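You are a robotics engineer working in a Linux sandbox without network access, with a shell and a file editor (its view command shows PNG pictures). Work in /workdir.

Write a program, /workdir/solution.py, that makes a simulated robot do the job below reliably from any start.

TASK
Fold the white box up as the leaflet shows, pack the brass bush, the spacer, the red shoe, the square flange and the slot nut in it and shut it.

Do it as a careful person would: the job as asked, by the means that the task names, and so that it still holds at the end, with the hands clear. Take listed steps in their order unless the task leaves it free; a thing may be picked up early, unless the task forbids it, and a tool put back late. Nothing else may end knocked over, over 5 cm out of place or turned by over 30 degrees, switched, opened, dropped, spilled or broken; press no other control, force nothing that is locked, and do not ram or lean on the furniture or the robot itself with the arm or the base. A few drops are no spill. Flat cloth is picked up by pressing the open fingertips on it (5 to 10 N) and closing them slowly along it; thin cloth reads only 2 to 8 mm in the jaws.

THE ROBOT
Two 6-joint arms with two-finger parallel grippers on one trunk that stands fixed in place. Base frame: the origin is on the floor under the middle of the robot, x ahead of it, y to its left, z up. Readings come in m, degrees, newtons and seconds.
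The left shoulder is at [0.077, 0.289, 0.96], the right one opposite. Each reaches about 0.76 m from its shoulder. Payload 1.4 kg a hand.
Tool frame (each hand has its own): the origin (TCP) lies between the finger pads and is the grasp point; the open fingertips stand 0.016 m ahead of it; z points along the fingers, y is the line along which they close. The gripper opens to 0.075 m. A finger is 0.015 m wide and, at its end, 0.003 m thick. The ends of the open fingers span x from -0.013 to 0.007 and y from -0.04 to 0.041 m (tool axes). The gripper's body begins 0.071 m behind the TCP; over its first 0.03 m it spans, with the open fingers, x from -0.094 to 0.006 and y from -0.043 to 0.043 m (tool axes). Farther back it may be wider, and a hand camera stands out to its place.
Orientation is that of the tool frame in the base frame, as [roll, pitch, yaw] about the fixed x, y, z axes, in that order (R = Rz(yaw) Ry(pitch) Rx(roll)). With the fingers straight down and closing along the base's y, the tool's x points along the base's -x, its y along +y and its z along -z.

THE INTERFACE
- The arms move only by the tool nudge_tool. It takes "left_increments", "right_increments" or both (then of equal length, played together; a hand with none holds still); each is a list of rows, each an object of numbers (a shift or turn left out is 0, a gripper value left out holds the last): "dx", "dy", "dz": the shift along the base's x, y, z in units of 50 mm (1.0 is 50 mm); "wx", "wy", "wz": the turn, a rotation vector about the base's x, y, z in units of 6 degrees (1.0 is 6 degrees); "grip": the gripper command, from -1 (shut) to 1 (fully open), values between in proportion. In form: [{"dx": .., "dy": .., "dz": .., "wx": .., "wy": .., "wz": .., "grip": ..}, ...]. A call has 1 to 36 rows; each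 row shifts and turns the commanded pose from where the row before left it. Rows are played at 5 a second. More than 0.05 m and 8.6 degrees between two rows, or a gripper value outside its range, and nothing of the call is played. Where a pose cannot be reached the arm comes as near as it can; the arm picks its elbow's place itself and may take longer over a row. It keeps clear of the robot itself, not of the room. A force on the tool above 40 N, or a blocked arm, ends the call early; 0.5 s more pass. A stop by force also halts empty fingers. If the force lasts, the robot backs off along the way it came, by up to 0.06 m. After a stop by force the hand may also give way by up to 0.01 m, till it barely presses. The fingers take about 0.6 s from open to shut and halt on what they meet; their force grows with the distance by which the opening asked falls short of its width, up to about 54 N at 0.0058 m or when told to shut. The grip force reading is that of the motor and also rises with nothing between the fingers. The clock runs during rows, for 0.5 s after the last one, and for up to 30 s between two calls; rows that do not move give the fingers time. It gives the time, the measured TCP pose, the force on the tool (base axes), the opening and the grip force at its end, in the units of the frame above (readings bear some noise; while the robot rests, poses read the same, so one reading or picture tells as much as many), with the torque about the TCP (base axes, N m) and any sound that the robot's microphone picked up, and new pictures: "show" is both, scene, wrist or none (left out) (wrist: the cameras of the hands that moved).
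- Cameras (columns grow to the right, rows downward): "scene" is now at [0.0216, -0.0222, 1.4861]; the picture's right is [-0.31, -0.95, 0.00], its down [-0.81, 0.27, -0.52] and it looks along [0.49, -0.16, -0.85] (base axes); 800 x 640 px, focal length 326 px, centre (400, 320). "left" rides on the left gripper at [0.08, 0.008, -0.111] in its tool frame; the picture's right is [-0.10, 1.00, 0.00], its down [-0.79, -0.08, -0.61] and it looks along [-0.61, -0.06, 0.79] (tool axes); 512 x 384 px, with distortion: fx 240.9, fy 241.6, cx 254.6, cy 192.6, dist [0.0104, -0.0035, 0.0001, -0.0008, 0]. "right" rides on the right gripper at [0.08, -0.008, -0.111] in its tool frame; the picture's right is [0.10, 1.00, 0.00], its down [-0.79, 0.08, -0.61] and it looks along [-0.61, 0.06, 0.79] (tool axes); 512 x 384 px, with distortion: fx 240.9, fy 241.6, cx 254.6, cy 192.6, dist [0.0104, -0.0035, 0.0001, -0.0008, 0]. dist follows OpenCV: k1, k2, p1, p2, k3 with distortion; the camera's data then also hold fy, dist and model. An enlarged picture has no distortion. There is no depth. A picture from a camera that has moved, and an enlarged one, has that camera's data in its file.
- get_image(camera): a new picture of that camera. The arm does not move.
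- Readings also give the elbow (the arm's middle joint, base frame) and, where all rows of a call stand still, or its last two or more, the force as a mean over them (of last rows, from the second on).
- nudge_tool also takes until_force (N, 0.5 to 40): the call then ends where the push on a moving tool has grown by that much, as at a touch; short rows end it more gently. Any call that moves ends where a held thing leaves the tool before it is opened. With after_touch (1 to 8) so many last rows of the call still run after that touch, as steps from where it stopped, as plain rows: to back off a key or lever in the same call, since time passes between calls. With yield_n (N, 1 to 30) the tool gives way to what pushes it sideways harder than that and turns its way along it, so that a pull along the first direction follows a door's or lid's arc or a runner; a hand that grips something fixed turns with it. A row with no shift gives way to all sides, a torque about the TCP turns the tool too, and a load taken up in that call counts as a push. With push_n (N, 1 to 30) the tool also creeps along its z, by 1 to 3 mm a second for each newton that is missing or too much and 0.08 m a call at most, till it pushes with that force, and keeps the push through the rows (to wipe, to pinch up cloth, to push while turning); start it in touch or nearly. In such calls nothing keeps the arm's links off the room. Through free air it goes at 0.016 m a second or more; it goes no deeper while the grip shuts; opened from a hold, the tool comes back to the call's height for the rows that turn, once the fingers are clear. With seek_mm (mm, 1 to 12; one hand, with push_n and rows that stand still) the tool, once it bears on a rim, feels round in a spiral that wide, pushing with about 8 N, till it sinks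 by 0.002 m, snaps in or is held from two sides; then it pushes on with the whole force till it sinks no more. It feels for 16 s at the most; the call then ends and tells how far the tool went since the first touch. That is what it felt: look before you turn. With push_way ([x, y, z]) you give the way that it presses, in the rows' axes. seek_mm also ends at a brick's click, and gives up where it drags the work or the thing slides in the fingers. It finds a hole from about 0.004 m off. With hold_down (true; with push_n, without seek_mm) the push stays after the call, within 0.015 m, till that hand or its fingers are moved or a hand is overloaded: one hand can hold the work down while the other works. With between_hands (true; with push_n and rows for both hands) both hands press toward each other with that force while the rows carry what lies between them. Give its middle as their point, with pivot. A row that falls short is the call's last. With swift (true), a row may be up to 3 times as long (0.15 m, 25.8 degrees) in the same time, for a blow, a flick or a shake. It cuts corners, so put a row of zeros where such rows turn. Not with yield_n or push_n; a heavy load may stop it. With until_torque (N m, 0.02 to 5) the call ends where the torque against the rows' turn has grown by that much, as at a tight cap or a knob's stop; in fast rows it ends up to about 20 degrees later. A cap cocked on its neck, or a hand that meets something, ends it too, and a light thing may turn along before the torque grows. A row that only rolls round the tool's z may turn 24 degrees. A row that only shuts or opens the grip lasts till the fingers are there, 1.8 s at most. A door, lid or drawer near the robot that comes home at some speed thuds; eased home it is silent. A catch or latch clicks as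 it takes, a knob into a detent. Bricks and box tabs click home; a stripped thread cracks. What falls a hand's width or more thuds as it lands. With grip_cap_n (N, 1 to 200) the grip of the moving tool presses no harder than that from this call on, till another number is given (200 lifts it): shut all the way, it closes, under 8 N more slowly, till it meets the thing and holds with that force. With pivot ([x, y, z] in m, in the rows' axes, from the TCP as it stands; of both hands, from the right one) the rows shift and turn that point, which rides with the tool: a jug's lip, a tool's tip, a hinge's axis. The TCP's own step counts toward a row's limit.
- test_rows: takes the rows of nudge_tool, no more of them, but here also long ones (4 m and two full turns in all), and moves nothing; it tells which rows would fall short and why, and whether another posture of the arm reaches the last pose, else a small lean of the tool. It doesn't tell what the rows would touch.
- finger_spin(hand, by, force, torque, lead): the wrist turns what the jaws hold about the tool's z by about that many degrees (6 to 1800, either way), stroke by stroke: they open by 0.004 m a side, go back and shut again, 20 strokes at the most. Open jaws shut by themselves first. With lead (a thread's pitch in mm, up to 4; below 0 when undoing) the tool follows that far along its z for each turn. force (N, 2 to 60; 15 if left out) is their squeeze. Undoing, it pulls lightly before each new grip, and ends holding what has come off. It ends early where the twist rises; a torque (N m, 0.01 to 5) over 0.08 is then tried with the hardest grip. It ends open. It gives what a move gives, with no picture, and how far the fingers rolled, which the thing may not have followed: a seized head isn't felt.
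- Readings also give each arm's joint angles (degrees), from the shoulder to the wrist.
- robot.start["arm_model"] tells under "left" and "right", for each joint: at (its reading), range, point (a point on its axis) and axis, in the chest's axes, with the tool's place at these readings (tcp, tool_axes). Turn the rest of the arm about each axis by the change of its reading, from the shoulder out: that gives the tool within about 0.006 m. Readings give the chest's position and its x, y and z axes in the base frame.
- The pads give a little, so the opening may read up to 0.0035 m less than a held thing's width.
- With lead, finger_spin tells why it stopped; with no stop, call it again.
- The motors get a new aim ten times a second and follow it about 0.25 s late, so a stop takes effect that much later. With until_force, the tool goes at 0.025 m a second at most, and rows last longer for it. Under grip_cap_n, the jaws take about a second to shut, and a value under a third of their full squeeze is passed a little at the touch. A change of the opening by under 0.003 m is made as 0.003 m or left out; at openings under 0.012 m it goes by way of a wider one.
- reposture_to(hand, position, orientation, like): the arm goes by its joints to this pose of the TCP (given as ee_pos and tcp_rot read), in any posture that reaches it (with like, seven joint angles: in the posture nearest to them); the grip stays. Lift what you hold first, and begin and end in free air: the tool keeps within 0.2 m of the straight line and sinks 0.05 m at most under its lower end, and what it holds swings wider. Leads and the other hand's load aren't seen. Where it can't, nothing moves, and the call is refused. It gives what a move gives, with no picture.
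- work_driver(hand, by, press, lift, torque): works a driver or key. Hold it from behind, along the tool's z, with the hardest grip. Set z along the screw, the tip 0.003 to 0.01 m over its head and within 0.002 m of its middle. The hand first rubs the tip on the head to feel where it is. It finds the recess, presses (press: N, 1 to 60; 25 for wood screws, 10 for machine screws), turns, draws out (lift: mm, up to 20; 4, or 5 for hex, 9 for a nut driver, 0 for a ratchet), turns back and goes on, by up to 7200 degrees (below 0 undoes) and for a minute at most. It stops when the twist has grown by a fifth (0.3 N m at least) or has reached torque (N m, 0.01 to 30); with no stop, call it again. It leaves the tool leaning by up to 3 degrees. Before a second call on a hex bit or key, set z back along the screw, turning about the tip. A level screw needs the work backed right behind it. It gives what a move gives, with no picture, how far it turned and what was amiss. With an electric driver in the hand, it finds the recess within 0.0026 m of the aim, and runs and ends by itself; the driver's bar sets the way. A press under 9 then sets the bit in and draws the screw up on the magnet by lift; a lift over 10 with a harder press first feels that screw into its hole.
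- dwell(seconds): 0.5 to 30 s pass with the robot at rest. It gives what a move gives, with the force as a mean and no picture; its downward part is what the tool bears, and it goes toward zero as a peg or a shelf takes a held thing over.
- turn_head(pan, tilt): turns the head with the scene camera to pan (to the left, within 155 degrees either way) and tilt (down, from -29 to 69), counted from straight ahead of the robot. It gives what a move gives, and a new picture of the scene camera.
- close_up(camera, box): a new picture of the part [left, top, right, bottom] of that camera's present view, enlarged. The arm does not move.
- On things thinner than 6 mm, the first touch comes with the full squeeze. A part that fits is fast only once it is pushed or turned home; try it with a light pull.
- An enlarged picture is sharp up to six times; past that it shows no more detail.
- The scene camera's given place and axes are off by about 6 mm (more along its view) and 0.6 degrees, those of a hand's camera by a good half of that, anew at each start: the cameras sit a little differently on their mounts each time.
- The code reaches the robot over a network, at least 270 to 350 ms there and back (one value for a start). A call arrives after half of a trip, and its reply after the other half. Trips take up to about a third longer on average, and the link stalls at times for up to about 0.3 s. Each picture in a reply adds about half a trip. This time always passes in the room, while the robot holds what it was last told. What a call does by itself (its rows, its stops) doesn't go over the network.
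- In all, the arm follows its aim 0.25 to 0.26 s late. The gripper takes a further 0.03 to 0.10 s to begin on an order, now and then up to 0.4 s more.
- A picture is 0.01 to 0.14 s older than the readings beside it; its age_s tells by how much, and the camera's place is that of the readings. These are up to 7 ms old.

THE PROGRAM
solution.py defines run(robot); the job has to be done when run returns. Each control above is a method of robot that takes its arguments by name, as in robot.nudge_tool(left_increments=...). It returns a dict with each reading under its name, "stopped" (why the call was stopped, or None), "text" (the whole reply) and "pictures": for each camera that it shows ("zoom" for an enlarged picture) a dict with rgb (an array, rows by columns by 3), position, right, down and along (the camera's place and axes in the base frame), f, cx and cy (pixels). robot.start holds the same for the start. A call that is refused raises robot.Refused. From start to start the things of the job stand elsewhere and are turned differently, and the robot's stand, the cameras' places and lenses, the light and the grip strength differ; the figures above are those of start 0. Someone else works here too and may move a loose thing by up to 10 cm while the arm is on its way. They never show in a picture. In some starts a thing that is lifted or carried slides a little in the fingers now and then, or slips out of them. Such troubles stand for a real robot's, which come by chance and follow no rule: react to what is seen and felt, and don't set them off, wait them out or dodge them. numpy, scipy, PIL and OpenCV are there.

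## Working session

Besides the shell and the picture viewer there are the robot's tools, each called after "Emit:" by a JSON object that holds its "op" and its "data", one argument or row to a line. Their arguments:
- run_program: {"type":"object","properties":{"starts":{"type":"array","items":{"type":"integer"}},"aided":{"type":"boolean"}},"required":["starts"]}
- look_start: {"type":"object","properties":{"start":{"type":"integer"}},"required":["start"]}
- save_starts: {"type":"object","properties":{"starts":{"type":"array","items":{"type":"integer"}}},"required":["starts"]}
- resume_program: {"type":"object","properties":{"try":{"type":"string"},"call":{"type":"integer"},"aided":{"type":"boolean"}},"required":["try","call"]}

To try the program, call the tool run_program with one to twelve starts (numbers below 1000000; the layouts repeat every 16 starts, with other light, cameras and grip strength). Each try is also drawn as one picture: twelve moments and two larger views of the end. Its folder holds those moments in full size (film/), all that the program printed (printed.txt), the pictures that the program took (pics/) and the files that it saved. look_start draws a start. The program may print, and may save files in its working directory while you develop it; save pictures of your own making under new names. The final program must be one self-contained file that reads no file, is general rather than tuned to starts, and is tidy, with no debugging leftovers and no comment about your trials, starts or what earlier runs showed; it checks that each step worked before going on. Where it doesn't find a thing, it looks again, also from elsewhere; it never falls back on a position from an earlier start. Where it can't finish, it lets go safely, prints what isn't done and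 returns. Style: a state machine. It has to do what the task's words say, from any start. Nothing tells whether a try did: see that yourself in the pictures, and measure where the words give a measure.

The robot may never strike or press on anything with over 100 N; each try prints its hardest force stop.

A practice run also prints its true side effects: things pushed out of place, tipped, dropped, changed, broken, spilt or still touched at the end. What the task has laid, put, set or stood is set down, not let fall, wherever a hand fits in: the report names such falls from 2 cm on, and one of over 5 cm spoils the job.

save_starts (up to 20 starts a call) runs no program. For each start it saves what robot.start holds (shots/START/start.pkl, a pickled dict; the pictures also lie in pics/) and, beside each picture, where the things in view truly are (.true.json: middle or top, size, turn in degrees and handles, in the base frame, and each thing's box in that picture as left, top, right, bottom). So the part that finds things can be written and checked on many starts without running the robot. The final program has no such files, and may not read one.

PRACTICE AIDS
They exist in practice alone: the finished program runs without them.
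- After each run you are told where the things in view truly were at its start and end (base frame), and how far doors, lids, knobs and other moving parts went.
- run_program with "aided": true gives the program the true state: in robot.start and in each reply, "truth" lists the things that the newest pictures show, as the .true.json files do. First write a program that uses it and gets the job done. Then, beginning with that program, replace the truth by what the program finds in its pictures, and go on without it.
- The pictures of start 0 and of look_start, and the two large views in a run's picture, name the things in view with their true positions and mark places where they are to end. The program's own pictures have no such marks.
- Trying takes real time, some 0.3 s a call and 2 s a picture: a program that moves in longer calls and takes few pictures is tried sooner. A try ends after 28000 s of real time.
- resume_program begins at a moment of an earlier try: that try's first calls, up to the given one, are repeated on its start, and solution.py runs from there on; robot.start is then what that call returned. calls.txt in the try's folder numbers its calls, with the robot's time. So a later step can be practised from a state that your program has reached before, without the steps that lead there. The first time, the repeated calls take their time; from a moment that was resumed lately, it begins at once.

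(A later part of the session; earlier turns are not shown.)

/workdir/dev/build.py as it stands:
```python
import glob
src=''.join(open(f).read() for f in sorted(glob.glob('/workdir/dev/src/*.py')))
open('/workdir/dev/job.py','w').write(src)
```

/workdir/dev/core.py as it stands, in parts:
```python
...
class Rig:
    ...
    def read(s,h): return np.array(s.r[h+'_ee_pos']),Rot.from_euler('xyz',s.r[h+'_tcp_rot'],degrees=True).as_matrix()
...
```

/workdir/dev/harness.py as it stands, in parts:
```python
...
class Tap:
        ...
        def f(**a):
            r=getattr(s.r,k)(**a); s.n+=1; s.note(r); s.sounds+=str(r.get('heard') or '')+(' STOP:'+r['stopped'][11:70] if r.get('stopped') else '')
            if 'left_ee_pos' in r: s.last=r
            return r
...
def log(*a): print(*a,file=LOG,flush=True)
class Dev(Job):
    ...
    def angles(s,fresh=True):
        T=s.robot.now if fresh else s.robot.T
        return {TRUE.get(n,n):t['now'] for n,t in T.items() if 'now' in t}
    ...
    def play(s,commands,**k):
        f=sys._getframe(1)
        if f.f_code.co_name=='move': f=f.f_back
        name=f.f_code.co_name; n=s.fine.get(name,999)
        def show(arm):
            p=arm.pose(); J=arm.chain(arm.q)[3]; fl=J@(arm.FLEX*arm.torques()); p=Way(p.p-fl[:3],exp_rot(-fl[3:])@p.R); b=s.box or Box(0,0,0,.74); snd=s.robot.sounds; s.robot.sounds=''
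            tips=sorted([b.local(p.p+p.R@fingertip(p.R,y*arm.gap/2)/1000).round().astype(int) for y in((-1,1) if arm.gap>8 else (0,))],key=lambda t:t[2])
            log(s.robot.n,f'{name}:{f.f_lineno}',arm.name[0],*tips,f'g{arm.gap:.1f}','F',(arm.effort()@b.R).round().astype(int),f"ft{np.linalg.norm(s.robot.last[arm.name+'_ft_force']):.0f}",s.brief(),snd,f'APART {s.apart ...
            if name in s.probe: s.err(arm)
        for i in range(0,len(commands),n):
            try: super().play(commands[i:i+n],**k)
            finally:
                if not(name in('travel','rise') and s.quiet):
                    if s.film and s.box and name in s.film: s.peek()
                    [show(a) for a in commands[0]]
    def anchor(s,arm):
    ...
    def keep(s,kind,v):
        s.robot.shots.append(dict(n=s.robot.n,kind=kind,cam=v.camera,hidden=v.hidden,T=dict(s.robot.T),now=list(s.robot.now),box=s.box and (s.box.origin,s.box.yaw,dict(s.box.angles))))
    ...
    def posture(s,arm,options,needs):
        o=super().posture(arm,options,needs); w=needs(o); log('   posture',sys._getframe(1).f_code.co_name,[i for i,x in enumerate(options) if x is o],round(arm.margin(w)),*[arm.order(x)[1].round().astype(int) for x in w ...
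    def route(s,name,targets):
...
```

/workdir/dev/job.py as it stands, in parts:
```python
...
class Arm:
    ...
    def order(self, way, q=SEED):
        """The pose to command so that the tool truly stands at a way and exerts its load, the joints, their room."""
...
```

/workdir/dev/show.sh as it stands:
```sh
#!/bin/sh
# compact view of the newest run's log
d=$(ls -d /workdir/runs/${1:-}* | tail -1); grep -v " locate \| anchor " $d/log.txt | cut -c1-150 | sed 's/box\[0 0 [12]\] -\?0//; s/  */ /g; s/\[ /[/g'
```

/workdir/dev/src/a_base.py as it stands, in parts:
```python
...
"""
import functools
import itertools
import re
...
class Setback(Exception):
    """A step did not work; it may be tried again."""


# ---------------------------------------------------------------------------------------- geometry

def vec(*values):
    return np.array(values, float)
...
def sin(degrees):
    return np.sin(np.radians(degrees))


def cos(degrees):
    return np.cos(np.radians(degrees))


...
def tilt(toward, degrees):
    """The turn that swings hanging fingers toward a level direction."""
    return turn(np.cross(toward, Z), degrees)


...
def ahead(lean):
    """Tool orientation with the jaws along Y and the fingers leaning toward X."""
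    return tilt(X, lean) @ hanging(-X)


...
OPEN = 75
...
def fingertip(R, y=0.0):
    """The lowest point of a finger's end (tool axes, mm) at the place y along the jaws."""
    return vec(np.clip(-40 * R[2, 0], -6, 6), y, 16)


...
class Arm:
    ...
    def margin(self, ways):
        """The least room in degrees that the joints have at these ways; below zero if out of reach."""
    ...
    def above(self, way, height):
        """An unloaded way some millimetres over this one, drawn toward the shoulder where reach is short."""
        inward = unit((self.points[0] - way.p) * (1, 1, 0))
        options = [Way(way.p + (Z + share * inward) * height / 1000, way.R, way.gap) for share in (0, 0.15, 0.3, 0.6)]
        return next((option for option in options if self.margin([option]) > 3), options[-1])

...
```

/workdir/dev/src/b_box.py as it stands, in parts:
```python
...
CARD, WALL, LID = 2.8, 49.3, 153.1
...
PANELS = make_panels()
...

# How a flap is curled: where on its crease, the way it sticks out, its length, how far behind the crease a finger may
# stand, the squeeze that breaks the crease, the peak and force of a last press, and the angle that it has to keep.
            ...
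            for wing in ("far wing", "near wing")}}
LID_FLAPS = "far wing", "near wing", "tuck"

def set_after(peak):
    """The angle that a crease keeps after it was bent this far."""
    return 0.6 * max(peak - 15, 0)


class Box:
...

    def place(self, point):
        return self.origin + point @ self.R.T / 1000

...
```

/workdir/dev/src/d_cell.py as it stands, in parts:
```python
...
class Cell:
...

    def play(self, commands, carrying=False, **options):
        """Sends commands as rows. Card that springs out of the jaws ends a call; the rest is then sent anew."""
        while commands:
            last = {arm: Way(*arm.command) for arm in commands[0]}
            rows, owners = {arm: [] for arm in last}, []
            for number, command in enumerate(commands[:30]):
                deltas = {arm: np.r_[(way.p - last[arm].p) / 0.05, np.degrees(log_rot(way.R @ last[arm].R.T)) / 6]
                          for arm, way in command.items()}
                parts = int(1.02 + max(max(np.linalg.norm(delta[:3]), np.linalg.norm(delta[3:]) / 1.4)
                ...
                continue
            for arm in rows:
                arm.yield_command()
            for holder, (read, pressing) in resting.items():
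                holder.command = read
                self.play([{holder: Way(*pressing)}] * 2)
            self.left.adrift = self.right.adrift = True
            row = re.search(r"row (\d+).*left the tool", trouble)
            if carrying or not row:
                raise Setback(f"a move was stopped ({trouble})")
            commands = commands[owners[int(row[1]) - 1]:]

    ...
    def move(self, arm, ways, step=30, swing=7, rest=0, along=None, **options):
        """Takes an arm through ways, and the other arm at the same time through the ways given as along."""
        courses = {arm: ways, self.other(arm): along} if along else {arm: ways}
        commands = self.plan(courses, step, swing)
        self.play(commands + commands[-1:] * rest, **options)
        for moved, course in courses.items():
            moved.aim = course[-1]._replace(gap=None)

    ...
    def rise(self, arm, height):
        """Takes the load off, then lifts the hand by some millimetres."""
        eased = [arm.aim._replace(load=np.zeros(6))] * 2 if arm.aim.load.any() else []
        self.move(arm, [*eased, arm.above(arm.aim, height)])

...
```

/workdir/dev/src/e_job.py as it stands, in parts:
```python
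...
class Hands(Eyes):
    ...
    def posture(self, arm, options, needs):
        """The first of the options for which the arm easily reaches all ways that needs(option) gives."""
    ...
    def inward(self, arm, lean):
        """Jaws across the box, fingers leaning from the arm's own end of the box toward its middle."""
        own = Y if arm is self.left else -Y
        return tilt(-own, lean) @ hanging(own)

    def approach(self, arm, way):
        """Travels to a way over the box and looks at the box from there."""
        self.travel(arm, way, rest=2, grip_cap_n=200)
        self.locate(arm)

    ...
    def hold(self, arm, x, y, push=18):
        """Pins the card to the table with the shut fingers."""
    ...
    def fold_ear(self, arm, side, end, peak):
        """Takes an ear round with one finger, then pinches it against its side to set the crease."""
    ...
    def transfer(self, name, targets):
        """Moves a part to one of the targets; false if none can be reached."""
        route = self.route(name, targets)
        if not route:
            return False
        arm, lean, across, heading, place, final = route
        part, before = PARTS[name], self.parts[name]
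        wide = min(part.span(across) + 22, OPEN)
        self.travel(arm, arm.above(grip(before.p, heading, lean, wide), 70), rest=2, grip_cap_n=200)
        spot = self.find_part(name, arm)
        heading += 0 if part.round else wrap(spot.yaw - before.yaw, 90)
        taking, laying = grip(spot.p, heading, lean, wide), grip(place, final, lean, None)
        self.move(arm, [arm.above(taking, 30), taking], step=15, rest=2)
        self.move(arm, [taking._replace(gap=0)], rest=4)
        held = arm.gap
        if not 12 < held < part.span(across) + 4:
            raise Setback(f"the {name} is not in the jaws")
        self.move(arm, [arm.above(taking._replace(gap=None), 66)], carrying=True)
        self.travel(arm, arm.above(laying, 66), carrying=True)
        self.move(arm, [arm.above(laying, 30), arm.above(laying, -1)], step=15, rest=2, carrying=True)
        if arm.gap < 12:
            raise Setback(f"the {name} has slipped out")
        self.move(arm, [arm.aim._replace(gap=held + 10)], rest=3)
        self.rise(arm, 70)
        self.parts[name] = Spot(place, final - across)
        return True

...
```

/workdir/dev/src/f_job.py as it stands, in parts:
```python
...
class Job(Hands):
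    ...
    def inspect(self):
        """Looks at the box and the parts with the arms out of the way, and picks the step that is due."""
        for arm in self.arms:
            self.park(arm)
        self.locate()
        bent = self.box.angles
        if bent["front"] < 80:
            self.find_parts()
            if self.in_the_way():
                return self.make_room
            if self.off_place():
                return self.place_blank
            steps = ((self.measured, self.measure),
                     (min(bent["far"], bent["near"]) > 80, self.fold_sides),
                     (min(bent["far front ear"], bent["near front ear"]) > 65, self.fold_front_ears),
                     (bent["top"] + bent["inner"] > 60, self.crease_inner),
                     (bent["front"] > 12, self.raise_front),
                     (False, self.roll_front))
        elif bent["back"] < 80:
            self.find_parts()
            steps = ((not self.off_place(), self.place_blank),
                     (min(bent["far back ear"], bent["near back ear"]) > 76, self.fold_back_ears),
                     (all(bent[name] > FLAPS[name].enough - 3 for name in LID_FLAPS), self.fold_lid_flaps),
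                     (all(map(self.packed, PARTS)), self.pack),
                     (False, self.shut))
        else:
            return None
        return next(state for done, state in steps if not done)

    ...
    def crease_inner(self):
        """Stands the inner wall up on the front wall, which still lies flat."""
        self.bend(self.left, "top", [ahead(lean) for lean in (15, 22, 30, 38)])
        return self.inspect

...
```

```bash
cd /workdir/dev; sed -n 115,175p e_job_072.bak; grep -n "def fold_sides" -A48 e_job_072.bak; cut -c1-130 ../runs/040*/log.txt | sed 's/box\[0 0 [12]\] -\?0//; s/  */ /g; s/\[ /[/g' | head -50
```

```text
    def arc(self, flap, R, angle, under=0, push=True, extra=0):
        """The way at which the outer finger holds a flap at this angle: first by its edge, then by its back."""
        hinge, out, length, crease = flap
        along, behind = cos(angle) * out + sin(angle) * Z, sin(angle) * out - cos(angle) * Z
        if angle < 90:
            point = hinge + length * along + CARD / 2 * behind
            point[2] = np.clip(point[2] - under, self.ground(point), length - 10)
            force = -np.interp(angle, (45, 80), (6, 4.5)) * out
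        else:
            radius = min((length - 11) / sin(min(angle, 150)), length - 11)
            point = hinge + radius * along + CARD / 2 * behind
            force = -(crease_moment(angle, crease) / radius + 1 + extra) * behind
        return self.box.way(point, R, fingertip(R, np.sign(R[:, 1] @ out) * OPEN / 2), force * push, OPEN)

    def crease(self, arm, name, flap, peak, options, extra=0, squeeze=18):
        """Bends a flap that lies flat to the peak angle and lets it spring back."""
        hinge, out, length, _ = flap

        def needs(R):
            middle = hinge + length / 2 * out
            return [self.box.way(middle + height * Z, tilt(out, rock) @ R, fingertip(R))
                    for rock, height in ((-10, 20), (15, 10))]

        R, angle = self.posture(arm, options, needs), self.box.angles.get(name, 0)
        self.travel(arm, arm.above(self.box.way(hinge + (length - 29) * out, R, fingertip(R), gap=OPEN), 85))
        for _ in range(3):
            if angle < 20:
                angle = self.prise(arm, flap, R, angle, squeeze)
        R = tilt(out, -8) @ R
        tip, start = fingertip(R, np.sign(R[:, 1] @ out) * OPEN / 2), hinge * (1, 1, 0) + (length + 6) * out
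        self.move(arm, [self.box.way(start + height * Z, R, tip, gap=OPEN) for height in (30, 30, 8, 3, 3)])
        under = length * sin(angle) - 5
        self.move(arm, [self.arc(flap, R, step, under) for step in np.r_[angle - 10, np.arange(angle - 10, peak, 12)]],
                  step=15, rest=1)
        self.move(arm, [self.arc(flap, R, peak, extra=extra)], rest=2)
        self.move(arm, [self.arc(flap._replace(length=length + 4), R, step, 13, False)
                        for step in np.linspace(peak - 10, set_after(peak) - 15, 5)])
        self.rise(arm, 55)
        self.box.angles[name] = set_after(peak)

    def curl(self, arm, flap, R, angle, peak, squeeze=9):
        """Bends a flap farther with one hand, by one stroke.

        One finger stands on the card behind the crease and the other is drawn against the flap. The hand
        rocks on the standing finger, which lifts the flap by its edge. A flap that is steep enough slides
        on the finger, and the closing jaws take it over.
        """
        hinge, out, length, crease = flap
        outer, behind = np.sign(R[:, 1] @ out), min(OPEN - 9 - length * cos(angle), length + 10)

        def way(rock, gap, push=20, height=CARD - 0.5, jaws=None):
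            rocked = tilt(out, rock) @ R
            foot = hinge * (1, 1, 0) - behind * out + height * Z
            return self.box.way(foot, rocked, fingertip(rocked, -outer * gap / 2), -push * Z, jaws)

        most = min(40, 22 + 3 * angle, np.degrees(np.arcsin(min((length - 14) / behind, 1))))
        most = next((rock for rock in np.arange(most, 14, -3) if arm.margin([way(rock, 60), way(rock, 30)]) > 2), 14)
        rock = max((rock for rock in np.arange(0, most) if length * sin(angle - rock) - behind * sin(rock) > 12),
                   default=0) if angle > 55 else -2
        self.move(arm, [way(rock, OPEN, 0, 45, OPEN), way(rock, OPEN, 0, 14), way(rock, OPEN, 0, 7), way(rock, OPEN, 3),
                        way(rock, OPEN, 3), way(rock, OPEN)])
344:    def fold_sides(self):
345-        self.hold(self.left, 0, 68)
346-        for side in ("far", "near"):
347-            options = [self.inward(self.right, lean) for lean in (20, 30, 38, 45)]
348-            hinge = PANELS[side].hinge - 45 * Y
349-            self.crease(self.right, side, Flap(hinge, PANELS[side].out, 49.2, 157), 160, options, 20)
350-            self.box.angles.update({f"{side} {end} ear": -38 for end in ("front", "back")})
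351-        self.rise(self.left, 80)
352-        return self.fold_front_ears
353-
354-    def fold_front_ears(self):
355-        self.locate()
356-        self.hold(self.right, 0, -60)
357-        for side in ("far", "near"):
358-            self.fold_ear(self.left, side, "front", 152)
359-        return self.crease_inner
360-
361-    def crease_inner(self):
362-        self.locate()
363-        options = [tilt(X, lean) @ hanging(-X) for lean in (15, 22, 30, 38)]
364-        self.crease(self.left, "top", Flap(PANELS["top"].hinge, Y, 53, 167), 150, options, squeeze=11)
365-        self.box.angles.update(inner=0)
366-        return self.raise_front
367-
368-    def raise_front(self):
369-        self.locate()
370-        arm = self.left
371-
372-        def way(option, front, gap, clear=0, pull=0):
373-            base, share = option
374-            lean = self.box.angles["top"] + self.box.angles["inner"] - 90 + share * front
375-            R = tilt(Y, lean) @ base
376-            foot = PANELS["front"].hinge + 49.2 * (cos(front) * Y + sin(front) * Z)
377-            return self.box.way(foot + (28 + clear) * (cos(lean) * Z - sin(lean) * Y), R, fingertip(R),
378-                                pull * (cos(front) * Z - sin(front) * Y), gap)
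379-
380-        options = [(tilt(X, lean) @ hanging(-X), share) for share in (0.8, 0.6, 0.4) for lean in (18, 26, 34)]
381-        option = self.posture(arm, options, lambda option: [way(option, 0, 40, 60), way(option, 0, 40), way(option, 48, 40)])
382-        self.travel(arm, way(option, 0, 40, 60))
383-        self.move(arm, [way(option, 0, 40), way(option, 0, 0)], rest=4, grip_cap_n=20)
384-        self.move(arm, [way(option, front, None, pull=2) for front in (10, 20, 30, 40, 48)], rest=2)
385-        self.move(arm, [way(option, 35, None), way(option, 22, None)] + [way(option, 22, 40)] * 3 + [way(option, 22, 40, 45)], grip_cap_n=200)
386-        self.rise(arm, 25)
387-        return self.roll_front
388-
389-    def roll_front(self):
390-        self.locate()
391-        arm = self.left
392-
== fold_sides 54 141.0
56 hold:612 l [-9 77 -12] g0.0 F [0 2 -23] 
58 prise:672 r [143 -48 -5] [77 -49 -2] g66.8 F [3 0 -21] 
59 prise:674 r [136 -48 -4] [77 -48 -2] g58.4 F [3 0 -20] 
60 prise:678 r [79 -48 -4] [120 -49 17] g46.4 F [-10 -2 -5] far=33 
61 prise:680 r [76 -45 14] [135 -45 46] g67.2 F [1 1 -1] far=12 APART 17
62 sweep:702 r [141 -45 4] [67 -45 14] g75.2 F [0 1 -4] 
63 sweep:703 r [55 -46 23] [-20 -46 32] g75.2 F [-5 1 -11] far=141 fF=-11 fB=-11 APART 13
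64 crease:718 r [42 -48 5] [-33 -47 18] g75.2 F [-12 -2 -8] fB=-77 far=161 fF=-77 APART 16
65 crease:719 r [104 -46 40] [30 -45 50] g75.2 F [0 1 -3] far=86 fB=-38 fF=-38 
68 prise:672 r [-88 -52 -4] [-155 -52 -4] g66.8 F [-3 1 -21] 
69 prise:674 r [-140 -51 -4] [-88 -52 -3] g52.4 F [-3 1 -18] 
70 prise:678 r [-86 -48 1] [-125 -48 22] g44.0 F [4 -1 -12] near=32 APART 18
71 prise:680 r [-77 -43 16] [-136 -43 47] g66.8 F [0 -1 -1] near=9 APART 12
72 sweep:702 r [-141 -44 -1] [-67 -43 9] g74.8 F [3 2 -15] 
73 sweep:703 r [-53 -45 24] [22 -45 34] g75.2 F [8 2 -20] box[2 -2 1] 0 near=142 nF=-13 nB=-13 APART 18
74 crease:718 r [-45 -46 13] [29 -45 25] g75.2 F [11 -1 -18] box[2 -2 1] 0 near=159 nF=-71 nB=-71 APART 18
75 crease:719 r [-104 -45 39] [-30 -45 49] g74.8 F [1 1 -6] box[2 -2 1] 0 near=86 nB=-35 nF=-35 
== fold_front_ears 77 206.9
78 locate [421. -113. 740.] -6.8 
80 hold:612 r [-8 -65 -6] g0.0 F [0 -3 -23] 
82 fold_ear:748 l [57 54 16] [127 54 22] g70.4 F [0 0 0] fF=130 far=82 
84 fold_ear:751 l [67 47 12] [90 47 14] g24.0 F [0 -1 0] fF=150 far=92 
86 fold_ear:752 l [53 95 12] [122 95 18] g69.6 F [-1 2 3] fF=82 far=84 
89 fold_ear:756 l [40 45 31] [110 45 38] g69.6 F [0 0 0] far=87 
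93 fold_ear:748 l [-130 57 3] [-61 57 14] g70.4 F [2 -5 -7] nF=136 near=82 
95 fold_ear:751 l [-90 47 12] [-66 47 16] g24.0 F [1 -3 -4] nF=151 near=79 
97 fold_ear:752 l [-122 96 1] [-54 96 13] g69.6 F [-1 1 3] nF=83 near=78 
100 fold_ear:756 l [-111 45 36] [-42 44 48] g69.6 F [0 1 1] near=86 
== crease_inner 102 251.1
103 locate [421. -112. 740.] -6.3 
105 prise:672 l [-5 198 -5] [-5 133 -4] g64.4 F [1 3 -21] 
106 prise:674 l [-5 184 -5] [-5 135 -4] g49.2 F [0 3 -19] 
107 prise:678 l [-5 129 -1] [-5 171 21] g48.0 F [1 0 -20] inner=24 top=9 
108 prise:680 l [0 128 13] [0 184 44] g64.0 F [0 -1 1] inner=6 top=1 
109 sweep:702 l [0 191 1] [0 117 11] g75.2 F [0 -1 -1] 
110 sweep:703 l [0 102 10] [-1 27 22] g75.2 F [0 -3 -6] inner=151 top=13 
111 crease:718 l [0 101 6] [0 27 17] g74.8 F [0 -2 -9] inner=155 top=18 
112 crease:719 l [-1 147 33] [0 72 43] g75.2 F [0 0 3] inner=85 top=6 
== raise_front 113 278.5
114 locate [422. -112. 740.] -6.2 
116 raise_front:832 l [-1 135 25] g2.4 F [2 0 -4] inner=84 top=5 
117 raise_front:833 l [-1 105 60] g2.4 F [0 -2 3] box[0 0 4] 0 tilt2 back=2 top=7 front=35 
118 raise_front:834 l [-2 95 77] [-1 133 89] g40.0 F [-1 -1 4] back=0 top=6 front=14 
== roll_front 119 292.2
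120 locate [422. -112. 740.] -6.2 
122 roll_front:850 l [0 148 37] [0 94 90] g75.2 F [0 0 0] 
124 roll_front:850 l [0 143 5] [-1 90 58] g75.2 F [0 -3 -2] 
126 roll_front:850 l [-2 107 14] [-2 54 67] g75.2 F [0 -4 1] front=32 
128 roll_front:850 l [-2 81 35] [-2 27 88] g75.2 F [0 -3 4] tilt1 front=82 nF=88 fF=88 near=84 
```

```bash
cd /workdir/dev; grep -n "def crease_moment" -A4 e_job_072.bak src/*.py | head; grep -n "def ground" -A4 e_job_072.bak | head; grep -rn "def crease_moment" -A4 job.py __pycache__ 2>/dev/null | head -3; sed -n 175,200p e_job_072.bak; grep -n "def fold_lid_flaps" -A24 e_job_072.bak;  cut -c1-130 ../runs/05[13]*/log.txt | sed 's/box\[0 0 [12]\] -\?0//; s/  */ /g; s/\[ /[/g' | grep "prise\|crease" | head -20
```

```text
10:    def ground(self, point):
11-        """How low a finger can go at a point of the box frame."""
12-        return 0.0 if self.box.place(point)[0] > self.edge - 0.015 else -4.0
13-
14-    # ---- postures
                        way(rock, OPEN, 3), way(rock, OPEN)])
        gap = OPEN
        if angle <= 55:
            self.move(arm, [way(rock, OPEN - 9, jaws=OPEN - 25)], rest=2, grip_cap_n=squeeze)
            gap = arm.gap
            if not OPEN - 30 < gap < OPEN - 2:
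                raise Setback("the finger missed the flap's edge")
        least, closing = max(behind - length + 12, 16), 0
        for _ in range(14):
            rock, before = min(rock + 7, most), gap
            steep = sin(angle) + behind * sin(rock) / length > 0.75
            self.move(arm, [way(rock, gap - np.clip(closing, 3, 8), jaws=max(gap - (11 if steep else 6), least - 3))] * 2,
                      grip_cap_n=squeeze)
            gap, closing = arm.gap, before - arm.gap
            if rock == most and (closing < 4 or gap < least or not steep):
                break
        if behind > length + 4:
            radius = length - 12
            point = hinge + radius * (cos(peak) * out + sin(peak) * Z) + CARD / 2 * Z
            pressing = self.box.way(point, R, fingertip(R, outer * gap / 2), -14 * Z)
            self.move(arm, [pressing], rest=2, swing=5, grip_cap_n=200)
            self.move(arm, [way(rock, gap, 10)], swing=5)
        self.move(arm, [way(rock, opening, 10, jaws=opening) for opening in np.arange(OPEN, gap, -12)[::-1]]
                  + [way(rock, OPEN, 0), way(rock, OPEN, 0, 50)], grip_cap_n=200)

    def fold_ear(self, arm, side, end, peak):
== crease_inner 102 251.1
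105 prise:672 l [0 189 36] [0 120 40] g69.6 F [0 0 -4] 
106 prise:672 l [0 190 6] [0 120 10] g69.6 F [0 0 -4] 
107 prise:672 l [-2 193 -2] [-2 124 0] g69.6 F [0 0 -4] 
108 prise:672 l [-3 194 -3] [-3 125 -1] g69.6 F [0 1 -10] 
109 prise:672 l [-3 196 -4] [-3 126 -3] g69.6 F [0 3 -16] 
110 prise:672 l [-5 197 -5] [-5 127 -4] g69.6 F [0 4 -19] 
111 prise:674 l [-4 188 -5] [-4 127 -4] g60.4 F [0 3 -19] top=1 
112 prise:678 l [-4 126 -3] [-4 182 1] g56.0 F [0 3 -20] inner=3 top=4 
113 prise:678 l [-4 125 -2] [-4 180 4] g55.6 F [0 3 -17] inner=5 top=5 
114 prise:679 l [-4 125 -2] [-4 178 11] g54.8 F [0 2 -17] inner=9 top=9 
115 prise:679 l [-4 123 -1] [-4 174 18] g54.4 F [1 1 -20] inner=13 top=14 
116 prise:679 l [-4 124 -1] [-4 170 24] g52.4 F [1 0 -19] inner=15 top=19 
117 prise:681 l [-2 126 1] [-2 187 36] g70.8 F [0 -1 -11] inner=-0 top=4 
118 prise:681 l [-2 126 2] [-2 188 37] g71.2 F [0 -2 -7] 
119 prise:681 l [-2 126 4] [-1 188 39] g71.2 F [0 -2 0] 
120 prise:681 l [1 122 14] [2 184 48] g71.6 F [-1 -1 0] 
123 crease:719 l [0 94 23] [0 20 34] g74.8 F [0 -4 -3] front=2 fF=87 nF=87 top=133 
124 crease:720 l [0 156 40] [0 82 50] g74.4 F [0 -1 -1] inner=6 top=70 nF=83 fF=82 
166 prise:681 r [151 -199 9] [92 -202 9] g58.4 F [1 -4 -39] box[-72 -103 1] -89 
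```

```bash
cd /workdir/dev; python3 - <<'E'
s=open('src/e_job.py').read()
a=s.index("    def curl(self"); b=s.index("    def fold_ear(self")
new='''    def rocking(self, flap, R, behind, rock, gap, push=17, height=CARD - 0.5, jaws=None):
        """The way at which one finger stands behind a crease and the hand is rocked so that the other is lifted."""
        rocked, foot = tilt(flap.out, rock) @ R, flap.hinge * (1, 1, 0) - behind * flap.out + height * Z
        return self.box.way(foot, rocked, fingertip(rocked, -np.sign(R[:, 1] @ flap.out) * gap / 2), -push * Z, jaws)

    def curl(self, arm, flap, R, angle):
        """Bends a flap farther with one hand, by one stroke.

        One finger stands on the card behind the crease and the other is drawn against the flap. The hand
        rocks on the standing finger, which lifts the flap by its edge. A flap that is steep enough slides
        on the finger, and the closing jaws take it over.
        """
        length = flap.length
        rock = -2 if angle < 55 else min(angle - 55, 12)
        behind = min(OPEN * cos(rock) - 9 - length * cos(angle), flap.room)
        way = functools.partial(self.rocking, flap, R, behind)
        most = min(40, 24 + 2 * angle, np.degrees(np.arcsin(min((length - 14) / behind, 1))))
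        most = next((rock for rock in np.arange(most, 14, -3) if arm.margin([way(rock, 60), way(rock, 30)]) > 2), 14)
        self.move(arm, [way(rock, OPEN, 0, length * sin(angle) + 25, OPEN), way(rock, OPEN, 0, 14), way(rock, OPEN, 0, 7),
                        way(rock, OPEN, 3), way(rock, OPEN, 3), way(rock, OPEN)])
        gap, closing, least = OPEN, 0, max(behind - length + 12, 16)
        with contextlib.suppress(Slip):
            if angle < 55:
                self.move(arm, [way(rock, OPEN - 9, jaws=OPEN - 25)], rest=2, grip_cap_n=12 if angle < 15 else 8)
                gap = arm.gap
            if angle < 15:
                rock = most
                self.move(arm, [way(6, gap), way(rock, gap - 4)], swing=5, holding=True)
            while angle >= 15:
                rock, before = min(rock + 7, most), gap
                steep = sin(angle) + behind * sin(rock) / length > 0.75
                self.move(arm, [way(rock, gap - np.clip(closing, 3, 8), jaws=max(gap - (11 if steep else 6), least - 3))] * 2,
                          holding=True, grip_cap_n=8)
                gap, closing = arm.gap, before - arm.gap
                if rock == most and (closing < 4 or gap < least or not steep):
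                    break
            if flap.press and behind > 2 - length * cos(flap.peak) and gap < least + 8:
                point = flap.hinge + (length - 12) * (cos(flap.peak) * flap.out + sin(flap.peak) * Z) + CARD / 2 * Z
                tip = fingertip(R, np.sign(R[:, 1] @ flap.out) * gap / 2)
                self.move(arm, [self.box.way(point, R, tip, -flap.press * Z)], rest=2, swing=5)
                self.move(arm, [way(rock, gap, 10)], swing=5)
        self.move(arm, [way(rock, opening, 8, jaws=opening) for opening in np.arange(OPEN, arm.gap - 1, -12)[::-1]]
                  + [way(rock, OPEN, 0, jaws=OPEN), way(rock, OPEN, 0, length + 10)], grip_cap_n=200)

    def sweep(self, arm, flap, R, first):
        """Takes a flap whose edge is up over to its peak with one finger: first by its edge, then by its back."""
        hinge, out, length, R = flap.hinge, flap.out, flap.length, tilt(flap.out, -8) @ R

        def way(angle, push, under=0, clear=0):
            along, behind = cos(angle) * out + sin(angle) * Z, sin(angle) * out - cos(angle) * Z
            radius, against = (length + clear, out) if angle < 90 else (length - 11, behind)
            point = hinge + radius * along + CARD / 2 * behind
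            point[2] = np.clip(point[2] - under, 0, length - 10) if angle < 90 else point[2]
            return self.box.way(point, R, fingertip(R, np.sign(R[:, 1] @ out) * OPEN / 2), -push * against, OPEN)

        under = length * sin(first) - 5
        self.move(arm, [way(0, 0, -height, 6) for height in (length * sin(first) + 15, 8, 2, 2)])
        self.move(arm, [way(angle, 5, under) for angle in np.r_[first - 10, np.arange(first - 10, flap.peak, 12)]],
                  step=15, rest=1)
        self.move(arm, [way(flap.peak, flap.press)], rest=2)
        self.move(arm, [way(angle, 0, 13, 4) for angle in np.linspace(flap.peak - 10, set_after(flap.peak) - 15, 5)])
        self.rise(arm, 55)

    def bend(self, arm, name, options):
        """Works on a flap until it keeps the angle that it needs. Those of the floor are swept over in one go."""
        def way(R, rock, height):
            return self.box.way(flap.hinge + height * Z, tilt(flap.out, rock) @ R, fingertip(R), gap=OPEN)

        flap = FLAPS[name]
        R = self.posture(arm, options, lambda R: [way(R, -8, 0), way(R, 26, 15)])
        for _ in range(9):
            self.approach(arm, arm.above(way(R, 0, 0), 75))
            angle = self.box.angles[name]
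            if angle > flap.enough:
                return
            (self.curl if angle < 15 or name in LID_FLAPS else self.sweep)(arm, flap, R, angle)
        raise Setback(f"the {name} does not stay bent")

'''
s=s[:a]+new+s[b:]
s=s.replace("carrying=True","holding=True")
open('src/e_job.py','w').write(s)

s=open('src/d_cell.py').read()
s=s.replace("carrying=False","holding=False")
s=s.replace('''            if carrying or not row:
                raise Setback(f"a move was stopped ({trouble})")
''','''            if not row:
                raise Setback(f"a move was stopped ({trouble})")
            if holding:
                raise Slip("what the jaws held has slipped out")
''')
open('src/d_cell.py','w').write(s)
s=open('src/a_base.py').read()
s=s.replace('''may be tried again."""
''','''may be tried again."""


class Slip(Setback):
    """The jaws have lost their hold."""
''',1).replace("import functools\n","import contextlib\nimport functools\n")
open('src/a_base.py','w').write(s)
s=open('src/b_box.py').read()
a=s.index("# How a flap is curled"); b=s.index("LID_FLAPS =")
s=s[:a]+'''# How a flap is bent: where on its crease, the way it sticks out, its length, how far behind the crease a finger may
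# stand, the angle and force of the last press, and the angle that it has to keep.
Flap = namedtuple("Flap", "hinge out length room peak press enough")
FLAPS = {"top": Flap(PANELS["top"].hinge, Y, 53, 44, 150, 6, 62),
         "tuck": Flap(PANELS["tuck"].hinge, -Y, 39, 49, 0, 0, 42),
         **{side: Flap(PANELS[side].hinge - 50 * Y, PANELS[side].out, WALL, 59, 160, 16, 82) for side in ("far", "near")},
         **{wing: Flap(PANELS[wing].hinge - 5 * Y, PANELS[wing].out, 40.1, 50, 174, 14, 94)
            for wing in ("far wing", "near wing")}}
'''+s[b:]
open('src/b_box.py','w').write(s)
s=open('src/f_job.py').read()
s=s.replace('''        for side in ("far", "near"):
            if self.box.angles[side] < FLAPS[side].enough:
                self.bend(self.right, side, [self.inward(self.right, lean) for lean in (10, 20, 30, 38)])
''','''        self.hold(self.left, 0, 66)
        for side in ("far", "near"):
            if self.box.angles[side] < FLAPS[side].enough:
                self.bend(self.right, side, [self.inward(self.right, lean) for lean in (28, 20, 38)])
        self.rise(self.left, 80)
''')
s=s.replace('''        self.bend(self.left, "top", [ahead(lean) for lean in (15, 22, 30, 38)])
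''','''        self.hold(self.right, 0, -60)
        self.bend(self.left, "top", [ahead(lean) for lean in (15, 22, 30, 38)])
        self.rise(self.right, 80)
''')
open('src/f_job.py','w').write(s)
s=open('harness.py').read()
s=s.replace("""                    [show(a) for a in commands[0]]""","""                    [show(a) for a in commands[0] if f.f_code.co_name!='play']""")
open('harness.py','w').write(s)
E
cat > ../solution.py <<'E'
import sys; sys.path.insert(0,'/workdir/dev')
import harness
def run(robot): harness.run(robot,resume=('073_start12',150),most=10)
E
```

```text
(no output)
```

Emit:
{"op": "resume_program", "data": {
  "try": "073_start12",
  "call": 150,
  "aided": true
}}

```text
start 12: the program ran to its end; ended at 727 s after 146 calls; force stops 0; side effects: sample box is still touched; picture: runs/075_start12/film.png
truly, at the start (base frame, m): white box middle [0.477, -0.137, 0.741], turned 165.0 degrees; brass bush middle [0.665, 0.299, 0.75], turned 50.0 degrees; white box inside top [0.476, -0.139, 0.743], turned 165.0 degrees; spacer middle [0.622, 0.19, 0.748], turned -124.0 degrees; red shoe middle [0.548, 0.212, 0.749], turned 56.0 degrees; square flange middle [0.462, 0.211, 0.748], turned -67.0 degrees; slot nut middle [0.403, 0.3, 0.75], turned 87.0 degrees; white box right side middle [0.369, -0.108, 0.741], turned to -0.0 degrees (shut 90.0, open 0.0); white box right front ear middle [0.397, -0.004, 0.741], turned to -0.0 degrees (shut 90.0, open 0.0); white box right back ear middle [0.342, -0.21, 0.741], turned to 0.0 degrees (shut 90.0, open 0.0); white box front wall middle [0.504, -0.034, 0.741], turned to -0.0 degrees (shut 90.0, open 0.0); white box back wall middle [0.449, -0.24, 0.741], turned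 to -0.0 degrees (shut 90.0, open 0.0); white box wall top middle [0.512, -0.007, 0.741], turned to -0.0 degrees (shut 90.0, open 0.0); white box inner wall middle [0.519, 0.019, 0.741], turned to -0.0 degrees (shut 90.0, open 0.0); white box right lid wing middle [0.325, -0.314, 0.741], turned to 0.0 degrees (shut 90.0, open 0.0); black collet nut middle [0.439, 0.459, 0.752], turned 0.0 degrees
truly, at the end (base frame, m): white box middle [0.444, -0.121, 0.741], turned 179.0 degrees; brass bush middle [0.665, 0.299, 0.75], turned 50.0 degrees; white box inside top [0.444, -0.123, 0.743], turned 179.0 degrees; spacer middle [0.622, 0.19, 0.748], turned -124.0 degrees; red shoe middle [0.548, 0.212, 0.749], turned 56.0 degrees; square flange middle [0.462, 0.211, 0.748], turned -67.0 degrees; white box back wall middle [0.443, -0.228, 0.741], turned to 0.2 degrees (shut 90.0, open 0.0); white box inner wall middle [0.446, 0.039, 0.75], turned to 8.4 degrees (shut 90.0, open 0.0); white box wall top middle [0.446, 0.013, 0.742], turned to 9.9 degrees (shut 90.0, open 0.0); white box front wall middle [0.445, -0.015, 0.741], turned to -0.0 degrees (shut 90.0, open 0.0); white box right back ear middle [0.34, -0.221, 0.765], turned to -32.4 degrees (shut 90.0, open 0.0); white box right front ear middle [0.386, -0.037, 0.768], turned to 80.3 degrees (shut 90.0, open 0.0); white box left front ear middle [0.504, -0.04, 0.767], turned to 81.9 degrees (shut 90.0, open 0.0); white box right side middle [0.356, -0.12, 0.766], turned to 86.9 degrees (shut 90.0, open 0.0); white box left back ear middle [0.545, -0.224, 0.765], turned to -33.6 degrees (shut 90.0, open 0.0); white box left side middle [0.531, -0.123, 0.766], turned to 88.1 degrees (shut 90.0, open 0.0)
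truly, parts that move: white box right side turns from 90 (shut) to 0 (open) degrees: -0 at the start, -0 to 157.2 on the way, 86.9 at the end; white box right front ear turns from 90 (shut) to 0 (open) degrees: -0 at the start, -64.1 to 151.2 on the way, 80.3 at the end; white box right back ear turns from 90 (shut) to 0 (open) degrees: 0 at the start, -64 to 0.3 on the way, -32.4 at the end; white box front wall turns from 90 (shut) to 0 (open) degrees: -0 at the start, -0.2 to 0.9 on the way, -0 at the end; white box back wall turns from 90 (shut) to 0 (open) degrees: -0 at the start, -0 to 0.2 on the way, 0.2 at the end; white box wall top turns from 90 (shut) to 0 (open) degrees: -0 at the start, -0 to 27.6 on the way, 9.9 at the end; white box inner wall turns from 90 (shut) to 0 (open) degrees: -0 at the start, -0.5 to 26 on the way, 8.4 at the end; white box right lid wing turns from 90 (shut) to 0 (open) degrees: 0 at the start, 0 to 0 on the way, -0 at the end
SETBACK the top does not stay bent
```

```bash
cd /workdir/dev; ./show.sh
```

```text
== fold_sides 150 403.3
 posture hold [0] 50 [33 53 86 17 52 -50] [33 44 80 32 52 -50]
153 hold:759 l [0 65 3] g0.0 F [0 1 -19] ft26 
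 posture bend [0] 30 [11 63 60 58 61 -76] [14 37 114 -4 70 -75]
156 curl:813 r [146 -46 1] [72 -46 3] g74.4 F [3 0 -19] ft16 
157 curl:818 r [137 -45 1] [71 -45 3] g65.6 F [3 -1 -18] ft18 
158 curl:822 r [73 -46 4] [120 -46 24] g50.8 F [2 -1 -17] ft19 far=5 
159 curl:836 r [69 -46 57] [137 -47 88] g74.8 F [-2 -1 4] ft3 
162 curl:813 r [146 -46 0] [72 -46 3] g74.4 F [3 0 -20] ft19 
163 curl:818 r [137 -45 0] [72 -45 2] g65.6 F [2 -1 -18] ft19 
164 curl:822 r [76 -45 7] [123 -45 39] g56.4 F [-2 -2 -14] ft11 far=51 
165 curl:836 r [71 -46 58] [133 -45 100] g75.2 F [-4 -2 5] ft3 far=22 
168 sweep:851 r [145 -46 7] [70 -46 17] g75.2 F [0 1 -5] ft5 
169 sweep:852 r [62 -50 24] [-13 -50 32] g75.2 F [-4 2 -11] ft9 box[-3 -2 1] -2 far=137 fB=-4 fF=-4 nF=1 
170 sweep:854 r [59 -49 20] [-15 -49 28] g75.2 F [-10 1 -18] ft20 box[-3 -2 1] -2 far=146 fB=-25 fF=-25 
171 sweep:855 r [107 -46 42] [32 -46 52] g75.2 F [0 0 -3] ft6 box[-3 -2 1] -2 far=80 fB=-11 fF=-11 
175 sweep:851 r [143 -46 7] [69 -46 17] g75.2 F [0 1 -5] ft1 
176 sweep:852 r [53 -49 25] [-21 -49 35] g75.2 F [-3 2 -11] ft10 box[-3 -2 1] -1 front=1 far=144 fB=-21 fF=-21 
177 sweep:854 r [51 -48 18] [-24 -48 29] g75.2 F [-9 1 -18] ft17 box[-3 -2 1] -1 fB=-56 far=155 fF=-56 
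178 sweep:855 r [106 -46 41] [31 -45 51] g75.2 F [0 0 -3] ft5 box[-3 -2 1] -1 far=88 fB=-34 fF=-34 
 posture bend [0] 33 [23 20 142 -3 70 -60] [15 41 104 49 55 -67]
184 curl:813 r [-147 -46 0] [-72 -46 2] g75.2 F [-3 -2 -13] ft17 
185 curl:818 r [-133 -45 0] [-74 -45 2] g59.2 F [-3 -2 -11] ft14 
186 curl:822 r [-76 -47 3] [-122 -47 25] g51.2 F [0 -2 -14] ft13 near=7 
187 curl:836 r [-71 -44 60] [-139 -44 91] g75.2 F [1 -2 1] ft3 
190 curl:813 r [-147 -48 1] [-71 -49 2] g75.2 F [-3 0 -17] ft16 
191 curl:818 r [-133 -48 0] [-72 -48 2] g60.4 F [-3 -1 -15] ft18 
192 curl:822 r [-84 -50 6] [-120 -50 37] g48.0 F [4 -1 -13] ft9 near=53 
193 curl:836 r [-69 -45 58] [-128 -45 105] g75.2 F [1 -1 2] ft2 near=24 
196 sweep:851 r [-141 -47 5] [-67 -47 16] g75.2 F [3 3 -13] ft2 
197 sweep:852 r [-56 -49 21] [18 -49 30] g75.2 F [6 3 -15] ft9 box[9 -1 1] 4 front=0 near=135 nB=-1 nF=-1 
198 sweep:854 r [-55 -49 18] [20 -49 27] g75.2 F [11 2 -23] ft16 box[9 -1 1] 4 near=142 nB=-16 nF=-16 
199 sweep:855 r [-104 -46 40] [-29 -45 50] g75.2 F [0 0 -1] ft3 box[9 -1 1] 4 near=78 nB=-3 nF=-3 
203 sweep:851 r [-141 -44 5] [-67 -44 15] g75.2 F [2 1 -7] ft2 
204 sweep:852 r [-48 -43 28] [27 -43 40] g75.2 F [6 2 -15] ft14 box[3 -1 1] 1 front=1 near=143 nF=-18 nB=-18 
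205 sweep:854 r [-42 -43 19] [32 -43 31] g75.2 F [8 -1 -16] ft12 box[3 -1 1] 1 nF=-64 near=157 nB=-64 
206 sweep:855 r [-104 -45 40] [-30 -45 50] g75.2 F [1 0 -2] ft2 box[3 -1 1] 1 near=87 nB=-33 nF=-33 
== inspect 210 529.1
== fold_front_ears 214 540.0
 posture hold [0] 35 [5 41 107 26 47 -83] [5 29 102 43 47 -83]
217 hold:759 r [0 -56 3] g0.0 F [0 -2 -18] ft21 
 posture fold_ear [8] 14 [24 70 34 52 50 -60] [24 72 43 40 50 -59]
220 fold_ear:898 l [56 56 19] [126 55 26] g70.4 F [1 -1 0] ft8 fF=132 far=83 front=-0 top=1 
221 fold_ear:901 l [66 47 13] [89 47 15] g24.0 F [0 0 2] ft5 fF=152 far=91 
222 fold_ear:902 l [54 97 14] [124 97 22] g70.4 F [-1 1 2] ft4 fF=82 far=83 
224 fold_ear:906 l [40 47 29] [110 48 37] g70.4 F [0 -1 0] ft7 far=88 
 posture fold_ear [0] 50 [43 19 121 9 63 -42] [43 29 125 -6 63 -42]
228 fold_ear:898 l [-128 57 11] [-58 58 18] g70.0 F [0 -3 -3] ft3 nF=134 near=84 
229 fold_ear:901 l [-92 47 18] [-69 47 20] g24.0 F [0 -2 -2] ft4 nF=151 near=82 
230 fold_ear:902 l [-124 95 9] [-55 95 16] g69.6 F [-1 1 4] ft4 nF=80 near=80 
232 fold_ear:906 l [-112 46 34] [-43 46 41] g69.6 F [0 1 2] ft4 near=87 
== inspect 234 592.0
== crease_inner 238 602.9
 posture hold [0] 35 [5 41 107 26 47 -83] [5 29 102 43 47 -83]
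241 hold:759 r [0 -56 4] g0.0 F [0 -2 -17] ft20 
 posture bend [1] 14 [35 48 89 22 94 35] [44 76 34 74 122 39]
244 curl:813 l [0 194 0] [0 120 3] g74.8 F [0 3 -18] ft25 
245 curl:818 l [-1 184 0] [-1 120 3] g64.0 F [0 3 -17] ft23 
246 curl:822 l [-3 123 6] [-3 167 28] g49.2 F [1 2 -17] ft21 
247 curl:836 l [0 121 59] [0 188 93] g74.8 F [0 -2 3] ft1 
250 curl:813 l [1 195 1] [1 121 3] g74.8 F [0 3 -19] ft22 
251 curl:818 l [0 182 1] [1 121 3] g61.2 F [0 3 -19] ft23 
252 curl:822 l [-4 124 6] [-3 175 31] g56.8 F [1 1 -19] ft23 inner=16 top=18 
253 curl:836 l [-2 121 60] [-2 188 93] g74.8 F [-1 -2 4] ft2 inner=1 top=3 
256 curl:813 l [2 195 1] [3 120 3] g74.8 F [0 3 -19] ft23 
257 curl:818 l [2 184 0] [2 121 3] g62.8 F [0 3 -18] ft22 
258 curl:822 l [-3 124 6] [-2 173 33] g56.0 F [1 1 -18] ft22 inner=17 top=23 
259 curl:836 l [2 118 60] [2 185 95] g75.2 F [0 0 1] ft3 inner=2 top=5 
262 curl:813 l [0 195 1] [1 120 3] g74.8 F [0 3 -19] ft23 
263 curl:818 l [0 179 1] [-1 119 3] g60.0 F [0 3 -19] ft23 
264 curl:822 l [-4 124 6] [-4 173 34] g56.0 F [1 1 -19] ft25 inner=19 top=25 
265 curl:836 l [1 121 63] [1 186 98] g74.4 F [0 -1 0] ft6 inner=3 top=6 
268 curl:813 l [0 194 0] [0 120 3] g74.4 F [0 3 -19] ft22 
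269 curl:818 l [0 181 1] [0 120 3] g60.8 F [0 3 -17] ft22 
270 curl:822 l [-4 129 6] [-3 174 32] g52.4 F [0 0 -17] ft21 inner=20 top=25 
271 curl:836 l [1 121 59] [1 187 95] g74.8 F [-1 -2 3] ft5 inner=5 top=8 
274 curl:813 l [0 194 1] [1 120 3] g74.8 F [0 3 -19] ft23 
275 curl:818 l [0 180 0] [0 121 2] g59.2 F [0 3 -17] ft21 
276 curl:822 l [-3 126 6] [-3 173 32] g53.6 F [1 1 -20] ft22 inner=22 top=26 
277 curl:836 l [1 122 59] [1 188 95] g74.8 F [-1 -2 2] ft2 inner=5 top=8 
280 curl:813 l [0 193 1] [0 119 3] g74.8 F [1 3 -20] ft21 
281 curl:818 l [1 183 1] [1 120 3] g62.4 F [0 3 -19] ft22 
282 curl:822 l [-3 127 6] [-3 173 32] g52.0 F [1 1 -19] ft21 inner=24 top=26 
283 curl:836 l [2 120 60] [2 186 96] g75.2 F [0 -1 0] ft8 inner=7 top=9 
286 curl:813 l [-1 194 1] [-1 119 3] g74.8 F [1 3 -20] ft21 
287 curl:818 l [-1 182 0] [-1 120 3] g61.2 F [1 3 -19] ft23 
288 curl:822 l [-5 126 7] [-4 171 32] g52.0 F [1 2 -20] ft21 inner=26 top=27 
289 curl:836 l [-1 121 56] [0 187 93] g75.2 F [-1 -2 4] ft3 inner=8 top=10 
292 curl:813 l [0 196 1] [1 122 3] g74.8 F [0 3 -18] ft24 
293 curl:818 l [1 184 0] [1 122 3] g62.0 F [0 3 -18] ft23 
294 curl:822 l [-3 125 7] [-3 171 32] g52.4 F [1 1 -18] ft21 inner=26 top=28 
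295 curl:836 l [1 121 60] [1 187 96] g74.8 F [-1 -2 3] ft4 inner=8 top=10 
SETBACK the top does not stay bent
end {'back': 0.2, 'inner': 8.4, 'top': 9.9, 'front': -0.0, 'near back ear': -32.4, 'near front ear': 80.3, 'far front ear': 81.9, 'near': 86.9, 'far b
```

```bash
cd /workdir/dev; python3 - <<'E'
s=open('src/e_job.py').read()
s=s.replace('''        for _ in range(9):
            self.approach(arm, arm.above(way(R, 0, 0), 75))
            angle = self.box.angles[name]
            if angle > flap.enough:
                return
            (self.curl if angle < 15 or name in LID_FLAPS else self.sweep)(arm, flap, R, angle)
''','''        for stroke in range(9):
            self.approach(arm, arm.above(way(R, 0, 0), 75))
            angle = self.box.slope(name)
            if angle > flap.enough:
                return
            (self.curl if name in LID_FLAPS or angle < 15 and stroke % 3 < 2 else self.sweep)(arm, flap, R, angle)
''')
s=s.replace('''        under = length * sin(first) - 5
''','''        under = max(length * sin(first) - 5, 1)
''')
s=s.replace("np.r_[first - 10, np.arange(first - 10, flap.peak, 12)]","np.arange(first - 22, flap.peak, 12).clip(max(first - 10, 0))")
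open('src/e_job.py','w').write(s)
s=open('src/b_box.py').read()
s=s.replace('''    def place(self, point):''','''    def slope(self, name):
        """How far a flap is bent; the narrow top and the inner wall count as one flap."""
        return self.angles[name] + (name == "top") * self.angles["inner"]

    def place(self, point):''')
s=s.replace("WALL, 59, 160, 16, 82)","WALL, 59, 165, 20, 82)")
open('src/b_box.py','w').write(s)
s=open('src/f_job.py').read()
s=s.replace('''(bent["top"] + bent["inner"] > 60,''','''(self.box.slope("top") > 58,''')
open('src/f_job.py','w').write(s)
s=open('harness.py').read()
s=s.replace("""w=needs(o); log('   posture',sys._getframe(1).f_code.co_name,[i for i,x in enumerate(options) if x is o],round(arm.margin(w)),*[arm.order(x)[1].round().astype(int) for x in w[:2]]); return o""",
"""m=arm.margin(needs(o))
        if m<10: log('   posture',sys._getframe(1).f_code.co_name,[i for i,x in enumerate(options) if x is o],round(m))
        return o""")
open('harness.py','w').write(s)
E
cat > ../solution.py <<'E'
import sys; sys.path.insert(0,'/workdir/dev')
import harness
def run(robot): harness.run(robot,resume=('075_start12',238),most=30)
E
```

```text
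(no output)
```

Emit:
{"op": "resume_program", "data": {
  "try": "075_start12",
  "call": 238,
  "aided": true
}}

```text
start 12: the program ran to its end; ended at 1091 s after 209 calls; force stops 0; side effects: none; picture: runs/076_start12/film.png
truly, at the start (base frame, m): white box middle [0.477, -0.137, 0.741], turned 165.0 degrees; brass bush middle [0.665, 0.299, 0.75], turned 50.0 degrees; white box inside top [0.476, -0.139, 0.743], turned 165.0 degrees; spacer middle [0.622, 0.19, 0.748], turned -124.0 degrees; red shoe middle [0.548, 0.212, 0.749], turned 56.0 degrees; square flange middle [0.462, 0.211, 0.748], turned -67.0 degrees; slot nut middle [0.403, 0.3, 0.75], turned 87.0 degrees; white box right side middle [0.369, -0.108, 0.741], turned to -0.0 degrees (shut 90.0, open 0.0); white box right front ear middle [0.397, -0.004, 0.741], turned to -0.0 degrees (shut 90.0, open 0.0); white box right back ear middle [0.342, -0.21, 0.741], turned to 0.0 degrees (shut 90.0, open 0.0); white box front wall middle [0.504, -0.034, 0.741], turned to -0.0 degrees (shut 90.0, open 0.0); white box back wall middle [0.449, -0.24, 0.741], turned to -0.0 degrees (shut 90.0, open 0.0); white box wall top middle [0.512, -0.007, 0.741], turned to -0.0 degrees (shut 90.0, open 0.0); white box inner wall middle [0.519, 0.019, 0.741], turned to -0.0 degrees (shut 90.0, open 0.0); white box right lid wing middle [0.325, -0.314, 0.741], turned to 0.0 degrees (shut 90.0, open 0.0); black collet nut middle [0.439, 0.459, 0.752], turned 0.0 degrees
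truly, at the end (base frame, m): white box middle [0.366, -0.096, 0.741], turned 172.0 degrees; brass bush middle [0.665, 0.299, 0.75], turned 50.0 degrees; white box inside top [0.366, -0.098, 0.743], turned 172.0 degrees; spacer middle [0.622, 0.19, 0.748], turned -124.0 degrees; red shoe middle [0.548, 0.212, 0.749], turned 56.0 degrees; square flange middle [0.462, 0.211, 0.748], turned -67.0 degrees; slot nut middle [0.403, 0.3, 0.75], turned 87.0 degrees; white box lid flap middle [0.325, -0.397, 0.742], turned to 0.8 degrees (shut 90.0, open 0.0); black collet nut middle [0.439, 0.544, 0.752], turned 0.0 degrees; black collet nut middle [0.439, 0.459, 0.752], turned 0.0 degrees; black collet nut middle [0.439, 0.629, 0.752], turned 0.0 degrees; white box right lid wing middle [0.238, -0.291, 0.741], turned to 0.0 degrees (shut 90.0, open 0.0); white box lid middle [0.338, -0.302, 0.741], turned to -0.0 degrees (shut 90.0, open 0.0); white box left lid wing middle [0.416, -0.315, 0.76], turned to 98.5 degrees (shut 90.0, open 0.0); spring collet middle [0.559, 0.514, 0.762], turned 0.0 degrees; spring collet middle [0.559, 0.459, 0.762], turned 0.0 degrees
truly, parts that move: white box right side turns from 90 (shut) to 0 (open) degrees: -0 at the start, -0 to 157.2 on the way, 90.5 at the end; white box right front ear turns from 90 (shut) to 0 (open) degrees: -0 at the start, -64.1 to 151.2 on the way, 89.6 at the end; white box right back ear turns from 90 (shut) to 0 (open) degrees: 0 at the start, -64 to 161 on the way, 85.4 at the end; white box front wall turns from 90 (shut) to 0 (open) degrees: -0 at the start, -0.2 to 90.6 on the way, 89.4 at the end; white box back wall turns from 90 (shut) to 0 (open) degrees: -0 at the start, -0.3 to 1.7 on the way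, 0 at the end; white box wall top turns from 90 (shut) to 0 (open) degrees: -0 at the start, -0 to 140.6 on the way, 89.8 at the end; white box inner wall turns from 90 (shut) to 0 (open) degrees: -0 at the start, -0 to 108.9 on the way, 89.4 at the end; white box right lid wing turns from 90 (shut) to 0 (open) degrees: 0 at the start, 0 to 0 on the way, 0 at the end
```

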